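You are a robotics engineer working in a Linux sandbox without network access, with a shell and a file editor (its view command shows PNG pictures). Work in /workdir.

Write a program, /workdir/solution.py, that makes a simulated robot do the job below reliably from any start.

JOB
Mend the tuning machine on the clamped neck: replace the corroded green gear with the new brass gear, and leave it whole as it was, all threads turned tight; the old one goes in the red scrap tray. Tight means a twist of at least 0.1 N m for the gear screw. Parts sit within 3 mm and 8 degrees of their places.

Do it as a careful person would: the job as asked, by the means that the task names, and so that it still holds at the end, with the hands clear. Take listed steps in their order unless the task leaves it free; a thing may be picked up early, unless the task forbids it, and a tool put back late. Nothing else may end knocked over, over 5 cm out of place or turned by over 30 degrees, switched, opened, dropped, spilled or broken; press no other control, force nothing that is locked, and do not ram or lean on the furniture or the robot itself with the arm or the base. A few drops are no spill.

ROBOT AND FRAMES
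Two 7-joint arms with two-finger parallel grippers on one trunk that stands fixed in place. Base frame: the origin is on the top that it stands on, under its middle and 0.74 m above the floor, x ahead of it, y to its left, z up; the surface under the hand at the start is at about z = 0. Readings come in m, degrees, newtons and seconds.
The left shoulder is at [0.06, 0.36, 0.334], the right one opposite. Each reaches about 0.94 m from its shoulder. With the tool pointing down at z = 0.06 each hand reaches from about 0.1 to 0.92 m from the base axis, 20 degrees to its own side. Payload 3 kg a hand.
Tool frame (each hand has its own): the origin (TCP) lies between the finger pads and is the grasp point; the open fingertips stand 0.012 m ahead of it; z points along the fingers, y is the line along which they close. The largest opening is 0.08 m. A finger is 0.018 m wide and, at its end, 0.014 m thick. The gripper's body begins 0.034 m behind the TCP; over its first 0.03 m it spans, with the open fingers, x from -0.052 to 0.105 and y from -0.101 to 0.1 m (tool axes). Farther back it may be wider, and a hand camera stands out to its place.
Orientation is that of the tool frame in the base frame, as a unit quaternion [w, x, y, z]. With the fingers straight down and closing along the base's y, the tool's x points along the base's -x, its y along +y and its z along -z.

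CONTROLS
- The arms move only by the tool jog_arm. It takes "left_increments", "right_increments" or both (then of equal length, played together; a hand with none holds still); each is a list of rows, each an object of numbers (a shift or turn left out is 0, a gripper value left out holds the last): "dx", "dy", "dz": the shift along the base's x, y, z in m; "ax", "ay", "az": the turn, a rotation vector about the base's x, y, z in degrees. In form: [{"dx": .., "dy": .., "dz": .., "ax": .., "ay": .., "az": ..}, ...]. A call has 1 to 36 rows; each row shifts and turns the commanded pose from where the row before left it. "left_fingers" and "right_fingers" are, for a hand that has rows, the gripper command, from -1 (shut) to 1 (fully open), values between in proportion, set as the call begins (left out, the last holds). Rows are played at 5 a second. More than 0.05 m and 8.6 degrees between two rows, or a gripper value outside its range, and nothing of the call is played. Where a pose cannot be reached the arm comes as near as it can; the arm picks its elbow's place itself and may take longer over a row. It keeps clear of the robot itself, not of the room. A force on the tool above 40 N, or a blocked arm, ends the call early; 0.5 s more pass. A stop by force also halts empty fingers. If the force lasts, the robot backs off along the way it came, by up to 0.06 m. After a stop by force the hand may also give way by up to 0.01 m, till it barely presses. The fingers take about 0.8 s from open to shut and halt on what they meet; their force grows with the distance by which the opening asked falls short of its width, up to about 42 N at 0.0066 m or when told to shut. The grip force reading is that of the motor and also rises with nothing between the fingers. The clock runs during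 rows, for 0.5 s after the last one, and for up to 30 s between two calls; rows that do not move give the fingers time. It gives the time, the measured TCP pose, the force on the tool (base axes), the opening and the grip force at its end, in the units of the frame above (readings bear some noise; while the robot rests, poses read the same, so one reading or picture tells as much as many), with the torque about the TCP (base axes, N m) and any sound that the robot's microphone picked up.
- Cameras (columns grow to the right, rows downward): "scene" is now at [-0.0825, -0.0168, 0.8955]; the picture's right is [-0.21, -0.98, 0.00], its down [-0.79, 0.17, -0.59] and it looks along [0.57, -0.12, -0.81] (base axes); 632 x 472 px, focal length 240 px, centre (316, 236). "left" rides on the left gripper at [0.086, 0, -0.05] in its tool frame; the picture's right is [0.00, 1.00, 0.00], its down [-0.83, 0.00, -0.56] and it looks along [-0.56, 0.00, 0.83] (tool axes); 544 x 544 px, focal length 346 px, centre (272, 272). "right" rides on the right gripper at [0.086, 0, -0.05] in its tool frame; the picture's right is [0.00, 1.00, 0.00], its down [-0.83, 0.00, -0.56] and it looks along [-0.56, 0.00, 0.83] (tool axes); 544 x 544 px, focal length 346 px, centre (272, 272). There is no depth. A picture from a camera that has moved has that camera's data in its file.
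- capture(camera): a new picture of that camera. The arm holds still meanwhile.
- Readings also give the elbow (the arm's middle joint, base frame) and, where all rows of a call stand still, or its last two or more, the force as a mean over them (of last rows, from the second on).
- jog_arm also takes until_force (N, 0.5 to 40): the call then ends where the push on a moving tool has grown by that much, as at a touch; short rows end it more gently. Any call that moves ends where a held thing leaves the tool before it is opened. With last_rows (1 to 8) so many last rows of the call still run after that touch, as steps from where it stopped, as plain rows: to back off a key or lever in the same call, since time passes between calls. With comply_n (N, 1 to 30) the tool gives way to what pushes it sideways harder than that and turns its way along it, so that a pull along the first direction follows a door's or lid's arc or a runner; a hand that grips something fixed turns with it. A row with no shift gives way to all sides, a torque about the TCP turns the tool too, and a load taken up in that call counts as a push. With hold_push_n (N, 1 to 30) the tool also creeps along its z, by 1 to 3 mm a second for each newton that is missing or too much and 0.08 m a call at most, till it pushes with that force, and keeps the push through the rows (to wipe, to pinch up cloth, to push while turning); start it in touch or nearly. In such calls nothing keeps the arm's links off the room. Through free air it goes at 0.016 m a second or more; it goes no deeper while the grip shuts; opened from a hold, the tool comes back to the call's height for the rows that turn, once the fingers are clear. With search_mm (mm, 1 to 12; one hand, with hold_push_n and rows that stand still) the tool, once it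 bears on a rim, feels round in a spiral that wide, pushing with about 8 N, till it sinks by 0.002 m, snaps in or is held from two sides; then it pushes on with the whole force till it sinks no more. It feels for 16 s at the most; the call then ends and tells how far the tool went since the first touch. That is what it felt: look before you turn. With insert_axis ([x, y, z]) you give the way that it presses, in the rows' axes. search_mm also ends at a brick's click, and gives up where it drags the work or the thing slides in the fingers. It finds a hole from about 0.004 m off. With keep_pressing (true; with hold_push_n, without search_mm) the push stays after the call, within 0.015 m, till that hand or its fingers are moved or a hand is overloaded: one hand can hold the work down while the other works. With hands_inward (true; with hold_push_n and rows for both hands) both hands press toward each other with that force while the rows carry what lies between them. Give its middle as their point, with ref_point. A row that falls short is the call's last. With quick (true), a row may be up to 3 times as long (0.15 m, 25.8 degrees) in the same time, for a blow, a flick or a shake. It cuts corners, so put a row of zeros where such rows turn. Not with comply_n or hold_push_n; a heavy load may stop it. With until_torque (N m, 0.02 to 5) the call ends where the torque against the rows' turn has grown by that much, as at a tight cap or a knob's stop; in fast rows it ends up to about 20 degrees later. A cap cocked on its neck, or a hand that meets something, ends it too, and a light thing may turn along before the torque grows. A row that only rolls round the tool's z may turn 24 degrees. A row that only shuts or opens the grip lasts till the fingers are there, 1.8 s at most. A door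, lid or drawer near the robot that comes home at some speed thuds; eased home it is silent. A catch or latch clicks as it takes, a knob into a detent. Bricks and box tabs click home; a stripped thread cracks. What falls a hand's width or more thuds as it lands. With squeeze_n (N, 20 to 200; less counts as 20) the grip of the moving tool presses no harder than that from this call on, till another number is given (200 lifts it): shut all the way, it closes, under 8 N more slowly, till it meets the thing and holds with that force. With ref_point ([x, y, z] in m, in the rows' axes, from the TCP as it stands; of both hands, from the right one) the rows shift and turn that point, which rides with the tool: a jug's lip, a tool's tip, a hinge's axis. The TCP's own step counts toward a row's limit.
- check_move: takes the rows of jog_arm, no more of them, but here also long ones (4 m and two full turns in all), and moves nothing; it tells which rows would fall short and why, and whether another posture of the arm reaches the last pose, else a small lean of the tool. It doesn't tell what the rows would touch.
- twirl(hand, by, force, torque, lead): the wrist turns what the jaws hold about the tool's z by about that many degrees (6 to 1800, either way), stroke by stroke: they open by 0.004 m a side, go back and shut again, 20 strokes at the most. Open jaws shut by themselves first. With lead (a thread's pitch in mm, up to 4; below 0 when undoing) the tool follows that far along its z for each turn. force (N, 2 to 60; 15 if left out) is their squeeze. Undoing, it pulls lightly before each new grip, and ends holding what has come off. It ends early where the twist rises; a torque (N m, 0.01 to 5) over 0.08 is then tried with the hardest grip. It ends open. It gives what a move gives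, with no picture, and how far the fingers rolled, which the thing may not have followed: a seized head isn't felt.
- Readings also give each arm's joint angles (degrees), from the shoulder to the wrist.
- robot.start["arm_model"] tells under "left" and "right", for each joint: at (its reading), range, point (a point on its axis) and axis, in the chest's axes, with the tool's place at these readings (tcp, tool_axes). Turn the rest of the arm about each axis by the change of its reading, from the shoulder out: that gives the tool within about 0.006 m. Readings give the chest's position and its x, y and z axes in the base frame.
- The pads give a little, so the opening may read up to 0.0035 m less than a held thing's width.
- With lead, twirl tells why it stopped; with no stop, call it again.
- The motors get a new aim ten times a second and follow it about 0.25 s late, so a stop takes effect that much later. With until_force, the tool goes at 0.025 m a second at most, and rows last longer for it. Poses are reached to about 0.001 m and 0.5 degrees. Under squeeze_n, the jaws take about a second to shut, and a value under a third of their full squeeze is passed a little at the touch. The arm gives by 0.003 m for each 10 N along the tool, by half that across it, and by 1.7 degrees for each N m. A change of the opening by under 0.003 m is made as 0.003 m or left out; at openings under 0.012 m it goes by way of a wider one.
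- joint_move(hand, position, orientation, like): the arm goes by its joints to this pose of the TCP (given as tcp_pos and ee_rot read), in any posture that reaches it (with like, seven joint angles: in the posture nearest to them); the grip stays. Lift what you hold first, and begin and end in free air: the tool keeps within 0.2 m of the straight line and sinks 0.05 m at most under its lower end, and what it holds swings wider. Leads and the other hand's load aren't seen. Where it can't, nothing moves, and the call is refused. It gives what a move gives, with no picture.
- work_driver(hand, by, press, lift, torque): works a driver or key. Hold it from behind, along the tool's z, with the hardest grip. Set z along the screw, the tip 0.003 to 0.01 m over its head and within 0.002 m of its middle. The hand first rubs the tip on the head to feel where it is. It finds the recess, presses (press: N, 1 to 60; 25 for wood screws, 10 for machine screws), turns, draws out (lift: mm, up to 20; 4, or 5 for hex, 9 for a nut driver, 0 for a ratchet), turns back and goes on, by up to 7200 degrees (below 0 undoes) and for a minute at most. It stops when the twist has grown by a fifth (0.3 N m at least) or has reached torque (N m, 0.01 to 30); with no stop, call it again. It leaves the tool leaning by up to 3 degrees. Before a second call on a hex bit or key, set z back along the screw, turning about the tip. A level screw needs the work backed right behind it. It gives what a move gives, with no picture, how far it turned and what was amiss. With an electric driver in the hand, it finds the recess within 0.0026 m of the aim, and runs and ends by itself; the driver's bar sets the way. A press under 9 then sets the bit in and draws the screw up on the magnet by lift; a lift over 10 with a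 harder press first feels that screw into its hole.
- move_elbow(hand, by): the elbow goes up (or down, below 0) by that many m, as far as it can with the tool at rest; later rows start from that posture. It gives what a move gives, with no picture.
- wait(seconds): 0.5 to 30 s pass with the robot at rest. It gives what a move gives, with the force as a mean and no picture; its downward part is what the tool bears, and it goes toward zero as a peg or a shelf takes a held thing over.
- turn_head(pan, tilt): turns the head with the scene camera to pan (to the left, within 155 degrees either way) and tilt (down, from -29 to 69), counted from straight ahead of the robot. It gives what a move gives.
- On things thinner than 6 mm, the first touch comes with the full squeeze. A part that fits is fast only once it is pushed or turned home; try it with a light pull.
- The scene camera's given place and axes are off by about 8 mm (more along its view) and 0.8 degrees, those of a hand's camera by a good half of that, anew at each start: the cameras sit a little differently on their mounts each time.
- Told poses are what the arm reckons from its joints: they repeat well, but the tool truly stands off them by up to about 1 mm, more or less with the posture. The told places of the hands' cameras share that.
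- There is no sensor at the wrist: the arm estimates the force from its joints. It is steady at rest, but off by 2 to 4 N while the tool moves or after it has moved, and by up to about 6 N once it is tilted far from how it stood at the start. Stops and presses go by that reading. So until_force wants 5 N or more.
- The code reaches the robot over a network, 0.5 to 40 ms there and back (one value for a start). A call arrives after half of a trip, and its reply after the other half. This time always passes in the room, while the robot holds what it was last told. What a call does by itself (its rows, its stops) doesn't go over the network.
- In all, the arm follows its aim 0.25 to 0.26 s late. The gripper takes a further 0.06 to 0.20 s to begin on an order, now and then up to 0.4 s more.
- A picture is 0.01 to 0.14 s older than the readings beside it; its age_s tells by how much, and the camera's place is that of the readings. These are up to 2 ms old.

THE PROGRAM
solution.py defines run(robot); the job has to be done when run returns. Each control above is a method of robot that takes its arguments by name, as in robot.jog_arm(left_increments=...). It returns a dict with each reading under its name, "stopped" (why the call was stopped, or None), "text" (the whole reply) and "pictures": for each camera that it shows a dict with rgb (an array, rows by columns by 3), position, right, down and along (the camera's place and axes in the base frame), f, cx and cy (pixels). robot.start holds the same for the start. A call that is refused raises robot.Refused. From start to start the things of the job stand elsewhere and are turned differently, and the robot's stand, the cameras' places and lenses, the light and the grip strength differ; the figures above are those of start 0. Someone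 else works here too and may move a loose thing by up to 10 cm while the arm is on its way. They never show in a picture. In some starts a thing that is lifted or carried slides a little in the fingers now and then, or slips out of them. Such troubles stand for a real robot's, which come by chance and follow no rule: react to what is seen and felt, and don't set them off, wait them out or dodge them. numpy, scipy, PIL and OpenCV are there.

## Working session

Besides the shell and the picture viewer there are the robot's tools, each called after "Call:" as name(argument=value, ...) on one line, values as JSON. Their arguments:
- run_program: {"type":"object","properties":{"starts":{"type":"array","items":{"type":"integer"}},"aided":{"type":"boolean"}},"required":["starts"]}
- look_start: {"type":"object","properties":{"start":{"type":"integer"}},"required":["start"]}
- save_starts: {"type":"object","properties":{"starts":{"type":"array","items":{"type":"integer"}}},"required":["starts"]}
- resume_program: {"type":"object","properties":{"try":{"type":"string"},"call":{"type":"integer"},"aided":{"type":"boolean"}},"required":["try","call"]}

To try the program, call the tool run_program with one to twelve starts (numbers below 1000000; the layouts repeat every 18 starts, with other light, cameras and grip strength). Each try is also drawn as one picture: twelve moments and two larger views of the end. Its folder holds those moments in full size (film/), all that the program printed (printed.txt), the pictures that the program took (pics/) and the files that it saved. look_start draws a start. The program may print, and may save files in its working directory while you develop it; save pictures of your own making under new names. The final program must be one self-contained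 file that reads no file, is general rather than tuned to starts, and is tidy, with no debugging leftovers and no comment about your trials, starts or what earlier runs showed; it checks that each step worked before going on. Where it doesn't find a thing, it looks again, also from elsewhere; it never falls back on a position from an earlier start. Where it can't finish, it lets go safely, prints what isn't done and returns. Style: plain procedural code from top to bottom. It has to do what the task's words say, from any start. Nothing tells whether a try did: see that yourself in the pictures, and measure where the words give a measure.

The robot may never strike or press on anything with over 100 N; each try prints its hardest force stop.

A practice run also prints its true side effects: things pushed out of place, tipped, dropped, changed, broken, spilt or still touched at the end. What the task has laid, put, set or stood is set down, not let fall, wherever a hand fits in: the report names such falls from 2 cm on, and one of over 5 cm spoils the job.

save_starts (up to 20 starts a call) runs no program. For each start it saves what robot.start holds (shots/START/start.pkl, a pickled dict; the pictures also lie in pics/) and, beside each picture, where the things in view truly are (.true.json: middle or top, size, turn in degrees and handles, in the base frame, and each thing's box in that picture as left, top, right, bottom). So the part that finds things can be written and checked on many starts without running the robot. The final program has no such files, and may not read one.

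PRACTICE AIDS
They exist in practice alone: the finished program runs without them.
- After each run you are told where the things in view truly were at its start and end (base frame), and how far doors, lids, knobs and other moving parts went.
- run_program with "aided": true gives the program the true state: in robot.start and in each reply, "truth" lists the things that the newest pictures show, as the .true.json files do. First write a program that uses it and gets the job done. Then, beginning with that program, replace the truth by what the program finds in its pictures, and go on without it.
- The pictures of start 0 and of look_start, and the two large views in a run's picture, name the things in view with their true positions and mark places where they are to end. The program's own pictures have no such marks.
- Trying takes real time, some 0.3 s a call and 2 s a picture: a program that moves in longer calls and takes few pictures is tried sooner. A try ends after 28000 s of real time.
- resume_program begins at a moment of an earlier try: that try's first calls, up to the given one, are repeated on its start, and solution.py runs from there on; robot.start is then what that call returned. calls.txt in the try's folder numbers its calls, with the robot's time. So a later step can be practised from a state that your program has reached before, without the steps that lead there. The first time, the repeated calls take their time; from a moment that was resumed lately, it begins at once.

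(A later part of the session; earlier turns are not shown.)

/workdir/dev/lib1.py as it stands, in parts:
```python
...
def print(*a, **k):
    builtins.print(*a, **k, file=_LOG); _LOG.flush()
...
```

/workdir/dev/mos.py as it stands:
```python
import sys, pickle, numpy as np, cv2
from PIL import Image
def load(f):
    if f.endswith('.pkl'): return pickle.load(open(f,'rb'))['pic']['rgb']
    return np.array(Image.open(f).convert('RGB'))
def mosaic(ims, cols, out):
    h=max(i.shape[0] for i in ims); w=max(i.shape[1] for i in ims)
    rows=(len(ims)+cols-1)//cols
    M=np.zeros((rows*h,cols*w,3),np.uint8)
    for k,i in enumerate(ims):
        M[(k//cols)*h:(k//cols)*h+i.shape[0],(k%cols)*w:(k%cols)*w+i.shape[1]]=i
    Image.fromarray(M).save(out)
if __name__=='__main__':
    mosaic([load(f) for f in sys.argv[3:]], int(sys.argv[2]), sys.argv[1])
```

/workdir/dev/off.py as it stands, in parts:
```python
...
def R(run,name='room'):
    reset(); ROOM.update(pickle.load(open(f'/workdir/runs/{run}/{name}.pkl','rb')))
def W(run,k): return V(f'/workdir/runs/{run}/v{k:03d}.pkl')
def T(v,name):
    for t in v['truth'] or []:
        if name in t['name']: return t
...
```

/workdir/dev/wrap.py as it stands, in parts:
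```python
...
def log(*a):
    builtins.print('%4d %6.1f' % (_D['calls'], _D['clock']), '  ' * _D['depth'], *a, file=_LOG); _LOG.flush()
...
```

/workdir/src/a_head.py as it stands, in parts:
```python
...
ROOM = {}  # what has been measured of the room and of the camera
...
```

View /workdir/runs/020_start2/film.png

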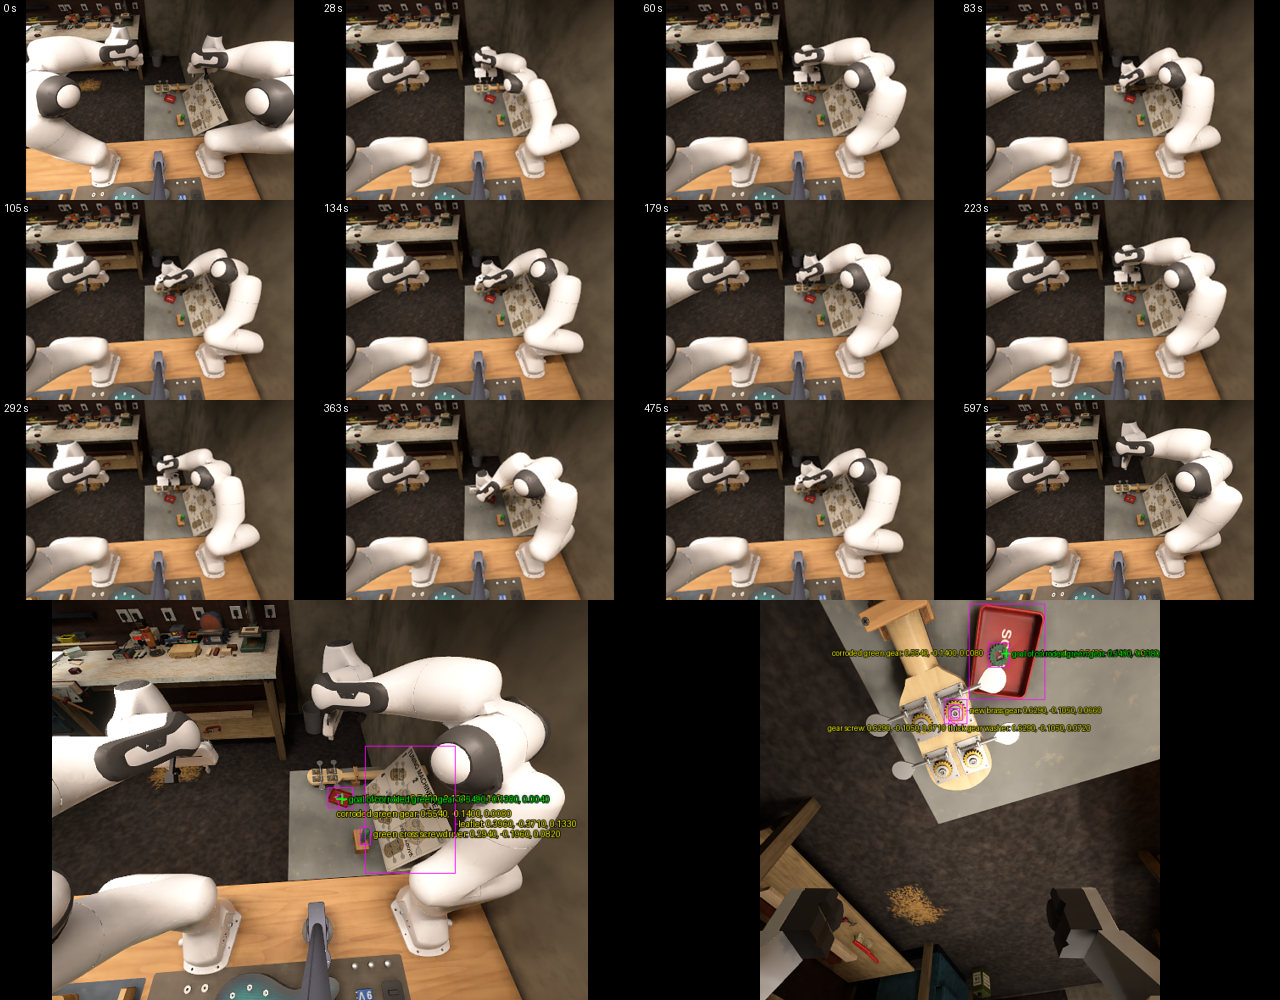

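```bash
cd /workdir && cat > dev/cases.py <<'EOF'
exec(open('/workdir/dev/off.py').read())
import re
TN={'washer':'thick gear washer','old gear':'corroded','new gear':'brass'}
def cases(pattern):
    for d in sorted(glob.glob('/workdir/runs/'+pattern)):
        run=os.path.basename(d)
        if not os.path.exists(d+'/room.pkl'): continue
        for line in open(d+'/log.txt'):
            m=re.search(r'= part_in_views (washer|old gear|new gear) \[v(\d+), v(\d+)\]',line)
            if m: yield run,m.group(1),int(m.group(2)),int(m.group(3)),line.split('->')[1].strip()
def load_case(c):
    R(c[0]); vs=[W(c[0],c[2]),W(c[0],c[3])]
    t=T(vs[1],TN[c[1]]) or T(vs[0],TN[c[1]])
    return vs,t
EOF
cat > /tmp/a.py <<'EOF'
exec(open('/workdir/dev/cases.py').read())
for c in cases('020_*'):
    vs,t=load_case(c)
    print(c, None if t is None else np.round((np.array(t['centre'])-ROOM['origin'])*1e3), [T(v,TN[c[1]]) is not None for v in vs])
EOF
python /tmp/a.py; grep -n -B12 "part_in_views washer \[v31" runs/020_start0/log.txt | cut -c1-200; grep -A25 "< put_on_post" runs/020_start2/log.txt | head -30 | cut -c1-200
```

```text
('020_start0', 'new gear', 17, 18, '[(-78.1 13.5 4.0), h-2.7 l0.0]') [-79.  13.   4.] [True, True]
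('020_start0', 'washer', 28, 29, '[(0.7 -0.2 72.0), h-1.7 l0.0]') [ 0.  0. 72.] [True, True]
('020_start0', 'washer', 31, 32, '[(62.7 -111.3 -2.2), h0.2 l26.3]') [-130.  -80.    2.] [True, True]
('020_start0', 'old gear', 34, 35, '[(-0.4 0.4 66.0), h0.5 l0.0]') [-1.  0. 66.] [True, True]
('020_start0', 'old gear', 38, 39, '[(-226.3 -1.9 8.0), h-14.4 l0.0]') [-227.   -2.    8.] [True, True]
('020_start0', 'new gear', 40, 41, '[(-78.3 13.2 4.0), h-2.5 l0.0]') [-79.  13.   4.] [True, True]
('020_start1', 'new gear', 17, 18, '[(-259.3 53.4 4.0), h4.6 l0.0]') [-258.   53.    4.] [True, True]
('020_start1', 'washer', 26, 27, '[(0.0 -0.1 72.0), h0.9 l0.0]') [ 1.  0. 72.] [True, True]
('020_start1', 'washer', 29, 30, '[(-131.7 20.2 2.0), h-3.4 l0.0]') [-131.   20.    2.] [True, True]
('020_start1', 'old gear', 32, 33, '[(-0.1 0.0 66.0), h-0.4 l0.0]') [ 1.  0. 66.] [True, True]
('020_start1', 'old gear', 36, 37, '[(-175.6 -84.9 8.0), h14.8 l0.0]') [-175.  -85.    8.] [True, True]
('020_start1', 'new gear', 38, 39, '[(-259.1 53.5 4.0), h4.7 l0.0]') [-258.   53.    4.] [True, True]
('020_start1', 'new gear', 43, 44, '[(-0.5 0.3 66.0), h-0.1 l0.0]') [ 1.  0. 66.] [True, True]
('020_start1', 'washer', 45, 46, '[(63.5 -78.0 4.1), h-0.2 l24.4]') [-131.   20.    2.] [True, True]
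('020_start2', 'new gear', 17, 18, '[(-217.6 -14.7 4.0), h10.8 l0.0]') [-217.  -15.    4.] [True, True]
('020_start2', 'washer', 28, 29, '[(-0.8 1.0 72.0), h2.5 l0.0]') [-1.  1. 72.] [True, True]
('020_start2', 'washer', 31, 32, '[(-152.8 62.2 2.0), h-3.2 l0.0]') [-153.   62.    2.] [True, True]
('020_start2', 'old gear', 34, 35, '[(0.2 -0.1 66.0), h-1.3 l0.0]') [-0.  0. 66.] [True, True]
('020_start2', 'old gear', 38, 39, '[(-74.9 -34.7 8.0), h-0.1 l0.0]') [-75. -35.   8.] [True, True]
('020_start2', 'new gear', 40, 41, '[(-217.0 -15.5 4.0), h10.6 l0.0]') [-217.  -15.    4.] [True, True]
('020_start2', 'new gear', 45, 46, 'None') [-0.  0. 66.] [True, True]
('020_start2', 'new gear', 47, 48, 'None') [-0.  0. 66.] [True, True]
('020_start2', 'new gear', 49, 50, '[(95.5 46.9 68.3), h-22.6 l13.2]') [-0.  0. 66.] [True, True]
('020_start2', 'new gear', 52, 53, '[(-1.1 0.8 66.0), h-0.5 l0.0]') [-0.  0. 66.] [True, True]
('020_start2', 'washer', 54, 55, '[(-152.8 61.8 2.0), h-0.3 l0.0]') [-153.   62.    2.] [True, True]
('020_start2', 'washer', 59, 60, '[(0.2 0.2 72.0), h-0.2 l0.0]') [-0.  0. 72.] [True, True]
('020_start3', 'new gear', 17, 18, '[(-103.1 -91.3 4.0), h-16.6 l0.0]') [-102.  -91.    4.] [True, True]
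('020_start3', 'washer', 27, 28, '[(-0.3 -0.1 72.0), h-2.8 l0.0]') [ 0. -0. 72.] [True, True]
('020_start3', 'washer', 30, 31, '[(-130.7 100.6 2.0), h1.6 l0.0]') [-131.  101.    2.] [True, True]
('020_start3', 'old gear', 33, 34, '[(-0.0 0.1 66.0), h-0.3 l0.0]') [ 0. -0. 66.] [True, True]
('020_start3', 'old gear', 37, 38, '[(-232.9 30.6 8.0), h-19.9 l0.0]') [-233.   31.    8.] [True, True]
('020_start3', 'new gear', 39, 40, '[(-102.7 -91.3 4.0), h-16.9 l0.0]') [-102.  -91.    4.] [True, True]
('020_start3', 'new gear', 42, 43, '[(-129.7 -59.3 4.0), h-0.0 l0.0]') [-130.  -59.    4.] [True, True]
('020_start3', 'new gear', 49, 50, '[(-0.0 -0.3 66.0), h-0.0 l0.0]') [ 0. -0. 66.] [True, True]
('020_start3', 'washer', 51, 52, '[(-130.6 100.9 -0.6), h-0.2 l14.5]') [-131.  101.    2.] [True, True]
('020_start3', 'washer', 55, 56, '[(0.6 -0.9 72.0), h-1.9 l0.0]') [ 0. -1. 72.] [True, True]
('020_start4', 'new gear', 17, 18, '[(-224.9 -61.6 4.0), h13.5 l0.0]') [-225.  -62.    4.] [True, True]
('020_start4', 'washer', 30, 31, '[(-0.5 0.1 72.0), h1.2 l0.0]') [-1. -1. 72.] [True, True]
('020_start4', 'washer', 33, 34, '[(-131.2 -82.1 2.0), h-3.6 l0.0]') [-131.  -83.    2.] [True, True]
('020_start4', 'old gear', 36, 37, '[(0.2 -0.1 66.0), h-0.0 l0.0]') [-0. -1. 66.] [True, True]
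('020_start4', 'old gear', 40, 41, '[(-126.7 41.4 8.0), h-15.4 l0.0]') [-127.   40.    8.] [True, True]
('020_start4', 'new gear', 42, 43, '[(-225.0 -61.5 4.0), h13.5 l0.0]') [-225.  -62.    4.] [True, True]
('020_start4', 'new gear', 49, 50, '[(0.2 -0.0 66.0), h-0.4 l0.0]') [-0. -1. 66.] [True, True]
('020_start4', 'washer', 51, 52, '[(-131.2 -82.1 2.0), h-2.6 l0.0]') [-131.  -83.    2.] [True, True]
('020_start4', 'washer', 56, 57, '[(0.9 -0.8 72.0), h-0.5 l0.0]') [ 1. -2. 72.] [True, True]
('020_start5', 'new gear', 17, 18, '[(-169.0 -24.2 4.0), h43.8 l0.0]') [-168.  -24.    4.] [True, True]
('020_start5', 'washer', 26, 27, '[(0.5 -0.1 72.0), h1.8 l0.0]') [ 1. -0. 72.] [True, True]
('020_start5', 'washer', 29, 30, '[(-131.7 -80.4 2.0), h-2.5 l0.0]') [-131.  -80.    2.] [True, True]
('020_start5', 'old gear', 32, 33, '[(-0.2 -0.2 66.0), h0.2 l0.0]') [ 1. -0. 66.] [True, True]
('020_start5', 'old gear', 36, 37, '[(-130.2 71.7 8.0), h14.8 l0.0]') [-129.   72.    8.] [True, True]
('020_start5', 'new gear', 38, 39, '[(-168.7 -24.2 4.0), h43.8 l0.0]') [-168.  -24.    4.] [True, True]
('020_start5', 'new gear', 45, 46, '[(-0.5 -0.4 66.0), h-0.3 l0.0]') [ 1. -0. 66.] [True, True]
('020_start5', 'washer', 47, 48, '[(-131.9 -80.2 2.0), h-3.3 l0.0]') [-131.  -80.    2.] [True, True]
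('020_start5', 'washer', 53, 54, '[(0.4 0.4 72.0), h-0.1 l0.0]') [ 1.  1. 72.] [True, True]
58- 163  206.5    > set_down  washer arr(44, 3) arr(16,) [0.1149]
59- 168  216.3      STOP stopped in row 12 (right hand): the force on the tool changed by as much as was asked; the commanded pose now lies on the row's line, as far along as  (-129.8 -80.2 13.2) [-0.
60- 170  218.6    < set_down  -> True
61- 170  218.6    > locate  washer
62- 177  225.8        = fit_part washer [v31, v32] [(40.2 -136.9 17.0), h0.0 l0.0] [0.002, 0.002, 0.009] [0, 0, 0] -> [[(44.0 -138.5 16.3), h0.0 l0.0], 0.4208]
63- 177  225.8        = fit_part washer [v31, v32] [(44.0 -138.5 16.3), h0.0 l0.0] [0.002, 0.002, 0.005] [35, 35, 0] -> [[(44.4 -139.9 18.9), h-1.0 l23.7], 0.5206]
64- 177  225.8        = fit_part washer [v31, v32] [(-77.5 14.2 8.0), h0.0 l0.0] [0.002, 0.002, 0.009] [0, 0, 0] -> [[(-75.8 14.9 7.9), h0.0 l0.0], 0.3711]
65- 177  225.8        = fit_part washer [v31, v32] [(-75.8 14.9 7.9), h0.0 l0.0] [0.002, 0.002, 0.005] [35, 35, 0] -> [[(-74.3 16.9 2.1), h-1.0 l15.6], 0.374]
66- 177  225.8        = fit_part washer [v31, v32] [(57.5 -116.1 9.0), h0.0 l0.0] [0.002, 0.002, 0.009] [0, 0, 0] -> [[(57.7 -115.9 10.1), h0.0 l0.0], 0.3909]
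67- 177  225.8        = fit_part washer [v31, v32] [(57.7 -115.9 10.1), h0.0 l0.0] [0.002, 0.002, 0.005] [35, 35, 0] -> [[(54.6 -113.7 14.0), h-0.0 l23.8], 0.5199]
68- 177  225.8        = fit_part washer [v31, v32] [(61.3 -110.2 1.0), h0.0 l0.0] [0.002, 0.002, 0.009] [0, 0, 0] -> [[(62.9 -110.4 0.3), h0.0 l0.0], 0.4144]
69- 177  225.8        = fit_part washer [v31, v32] [(62.9 -110.4 0.3), h0.0 l0.0] [0.002, 0.002, 0.005] [35, 35, 0] -> [[(62.7 -111.3 -2.2), h0.2 l26.3], 0.5775]
70: 177  225.8      = part_in_views washer [v31, v32] -> [(62.7 -111.3 -2.2), h0.2 l26.3]
 245  337.1    < put_on_post  -> True
 245  337.1    > locate  new gear
 253  346.1        = fit_part new gear [v45, v46] [(43.9 66.3 70.0), h0.0 l0.0] [0.002, 0.002, 0.009] [0, 0, 45] -> [[(45.6 66.5 69.3), h44.6 l0.0], 0.2549]
 253  346.1        = fit_part new gear [v45, v46] [(45.6 66.5 69.3), h44.6 l0.0] [0.002, 0.002, 0.005] [35, 35, 22.5] -> [[(45.7 68.2 69.9), h33.9 l2.3], 0.2762]
 253  346.1        = fit_part new gear [v45, v46] [(-57.2 -17.3 68.0), h0.0 l0.0] [0.002, 0.002, 0.009] [0, 0, 45] -> [[(-57.6 -17.4 69.4), h38.5 l0.0], 0.08632]
 253  346.1        = fit_part new gear [v45, v46] [(-57.6 -17.4 69.4), h38.5 l0.0] [0.002, 0.002, 0.005] [35, 35, 22.5] -> [[(-56.6 -18.0 69.1), h32.1 l18.3], 0.08939]
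 253  346.1        = fit_part new gear [v45, v46] [(-7.3 -1.9 72.0), h0.0 l0.0] [0.002, 0.002, 0.009] [0, 0, 45] -> [[(-8.0 -0.0 74.0), h26.9 l0.0], 0.1834]
 253  346.1        = fit_part new gear [v45, v46] [(-8.0 -0.0 74.0), h26.9 l0.0] [0.002, 0.002, 0.005] [35, 35, 22.5] -> [[(-7.2 -0.5 74.2), h26.5 l15.1], 0.1979]
 253  346.1        = fit_part new gear [v45, v46] [(-56.5 50.3 68.0), h0.0 l0.0] [0.002, 0.002, 0.009] [0, 0, 45] -> [[(-56.7 49.9 68.8), h-36.7 l0.0], 0.07305]
 253  346.1        = fit_part new gear [v45, v46] [(-56.7 49.9 68.8), h-36.7 l0.0] [0.002, 0.002, 0.005] [35, 35, 22.5] -> [[(-57.3 49.6 69.0), h-29.6 l27.5], 0.07071]
 253  346.1      = part_in_views new gear [v45, v46] -> None
 259  353.0        = fit_part new gear [v47, v48] [(-64.2 49.3 81.0), h0.0 l0.0] [0.002, 0.002, 0.009] [0, 0, 45] -> [[(-64.1 48.5 83.8), h-32.7 l0.0], 0.06487]
 259  353.0        = fit_part new gear [v47, v48] [(-64.1 48.5 83.8), h-32.7 l0.0] [0.002, 0.002, 0.005] [35, 35, 22.5] -> [[(-59.6 49.6 78.4), h-27.0 l14.3], 0.07401]
 259  353.0        = fit_part new gear [v47, v48] [(-59.2 -19.5 69.0), h0.0 l0.0] [0.002, 0.002, 0.009] [0, 0, 45] -> [[(-59.6 -16.8 70.7), h6.9 l0.0], 0.07493]
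 259  353.0        = fit_part new gear [v47, v48] [(-59.6 -16.8 70.7), h6.9 l0.0] [0.002, 0.002, 0.005] [35, 35, 22.5] -> [[(-56.9 -18.2 71.4), h7.1 l23.5], 0.07246]
 259  353.0        = fit_part new gear [v47, v48] [(-39.6 -91.7 68.0), h0.0 l0.0] [0.002, 0.002, 0.009] [0, 0, 45] -> [[(-42.3 -89.3 71.9), h-17.2 l0.0], 0.107]
 259  353.0        = fit_part new gear [v47, v48] [(-42.3 -89.3 71.9), h-17.2 l0.0] [0.002, 0.002, 0.005] [35, 35, 22.5] -> [[(-39.7 -91.3 70.5), h-7.0 l15.6], 0.1212]
 259  353.0      = part_in_views new gear [v47, v48] -> None
 265  359.5        = fit_part new gear [v49, v50] [(92.2 47.3 66.0), h0.0 l0.0] [0.002, 0.002, 0.009] [0, 0, 45] -> [[(92.0 47.0 66.9), h-3.6 l0.0], 0.2225]
 265  359.5        = fit_part new gear [v49, v50] [(92.0 47.0 66.9), h-3.6 l0.0] [0.002, 0.002, 0.005] [35, 35, 22.5] -> [[(95.5 46.9 68.3), h-22.6 l13.2], 0.7969]
 265  359.5        = fit_part new gear [v49, v50] [(93.9 -20.8 65.0), h0.0 l0.0] [0.002, 0.002, 0.009] [0, 0, 45] -> [[(94.3 -20.1 66.1), h34.3 l0.0], 0.2316]
 265  359.5        = fit_part new gear [v49, v50] [(94.3 -20.1 66.1), h34.3 l0.0] [0.002, 0.002, 0.005] [35, 35, 22.5] -> [[(99.6 -21.1 66.8), h36.9 l13.4], 0.7101]
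 265  359.5        = fit_part new gear [v49, v50] [(-1.7 -1.9 66.0), h0.0 l0.0] [0.002, 0.002, 0.009] [0, 0, 45] -> [[(-0.3 -1.7 65.3), h-0.8 l0.0], 0.3171]
 265  359.5        = fit_part new gear [v49, v50] [(-0.3 -1.7 65.3), h-0.8 l0.0] [0.002, 0.002, 0.005] [35, 35, 22.5] -> [[(3.3 0.8 68.9), h17.8 l20.4], 0.5517]
 265  359.5      = part_in_views new gear [v49, v50] -> [(95.5 46.9 68.3), h-22.6 l13.2]
 265  359.5    < locate  -> [[(95.5 46.9 68.3), h-22.6 l13.2], [v49, v50]]
--
 304  414.8    < put_on_post  -> True
 304  414.8    > locate  washer
 311  423.0        = fit_part washer [v59, v60] [(-0.3 0.1 70.0), h0.0 l0.0] [0.002, 0.002, 0.009] [0, 0, 0] -> [[(-0.2 0.1 73.0), h0.0 l0.0], 0.6598]
```

```bash
cd /workdir && cat > /tmp/a.py <<'EOF'
exec(open('/workdir/dev/cases.py').read())
from PIL import Image
ims=[]
for run,ks in (('020_start0',(31,32)),('020_start2',(45,46)),('020_start2',(49,50))):
    R(run)
    ims.append(np.vstack([np.clip(W(run,k)['rgb'],0,255).astype(np.uint8) for k in ks]))
Image.fromarray(np.hstack(ims)).save('/tmp/o.png')
EOF
python /tmp/a.py
```

```text
(no output)
```

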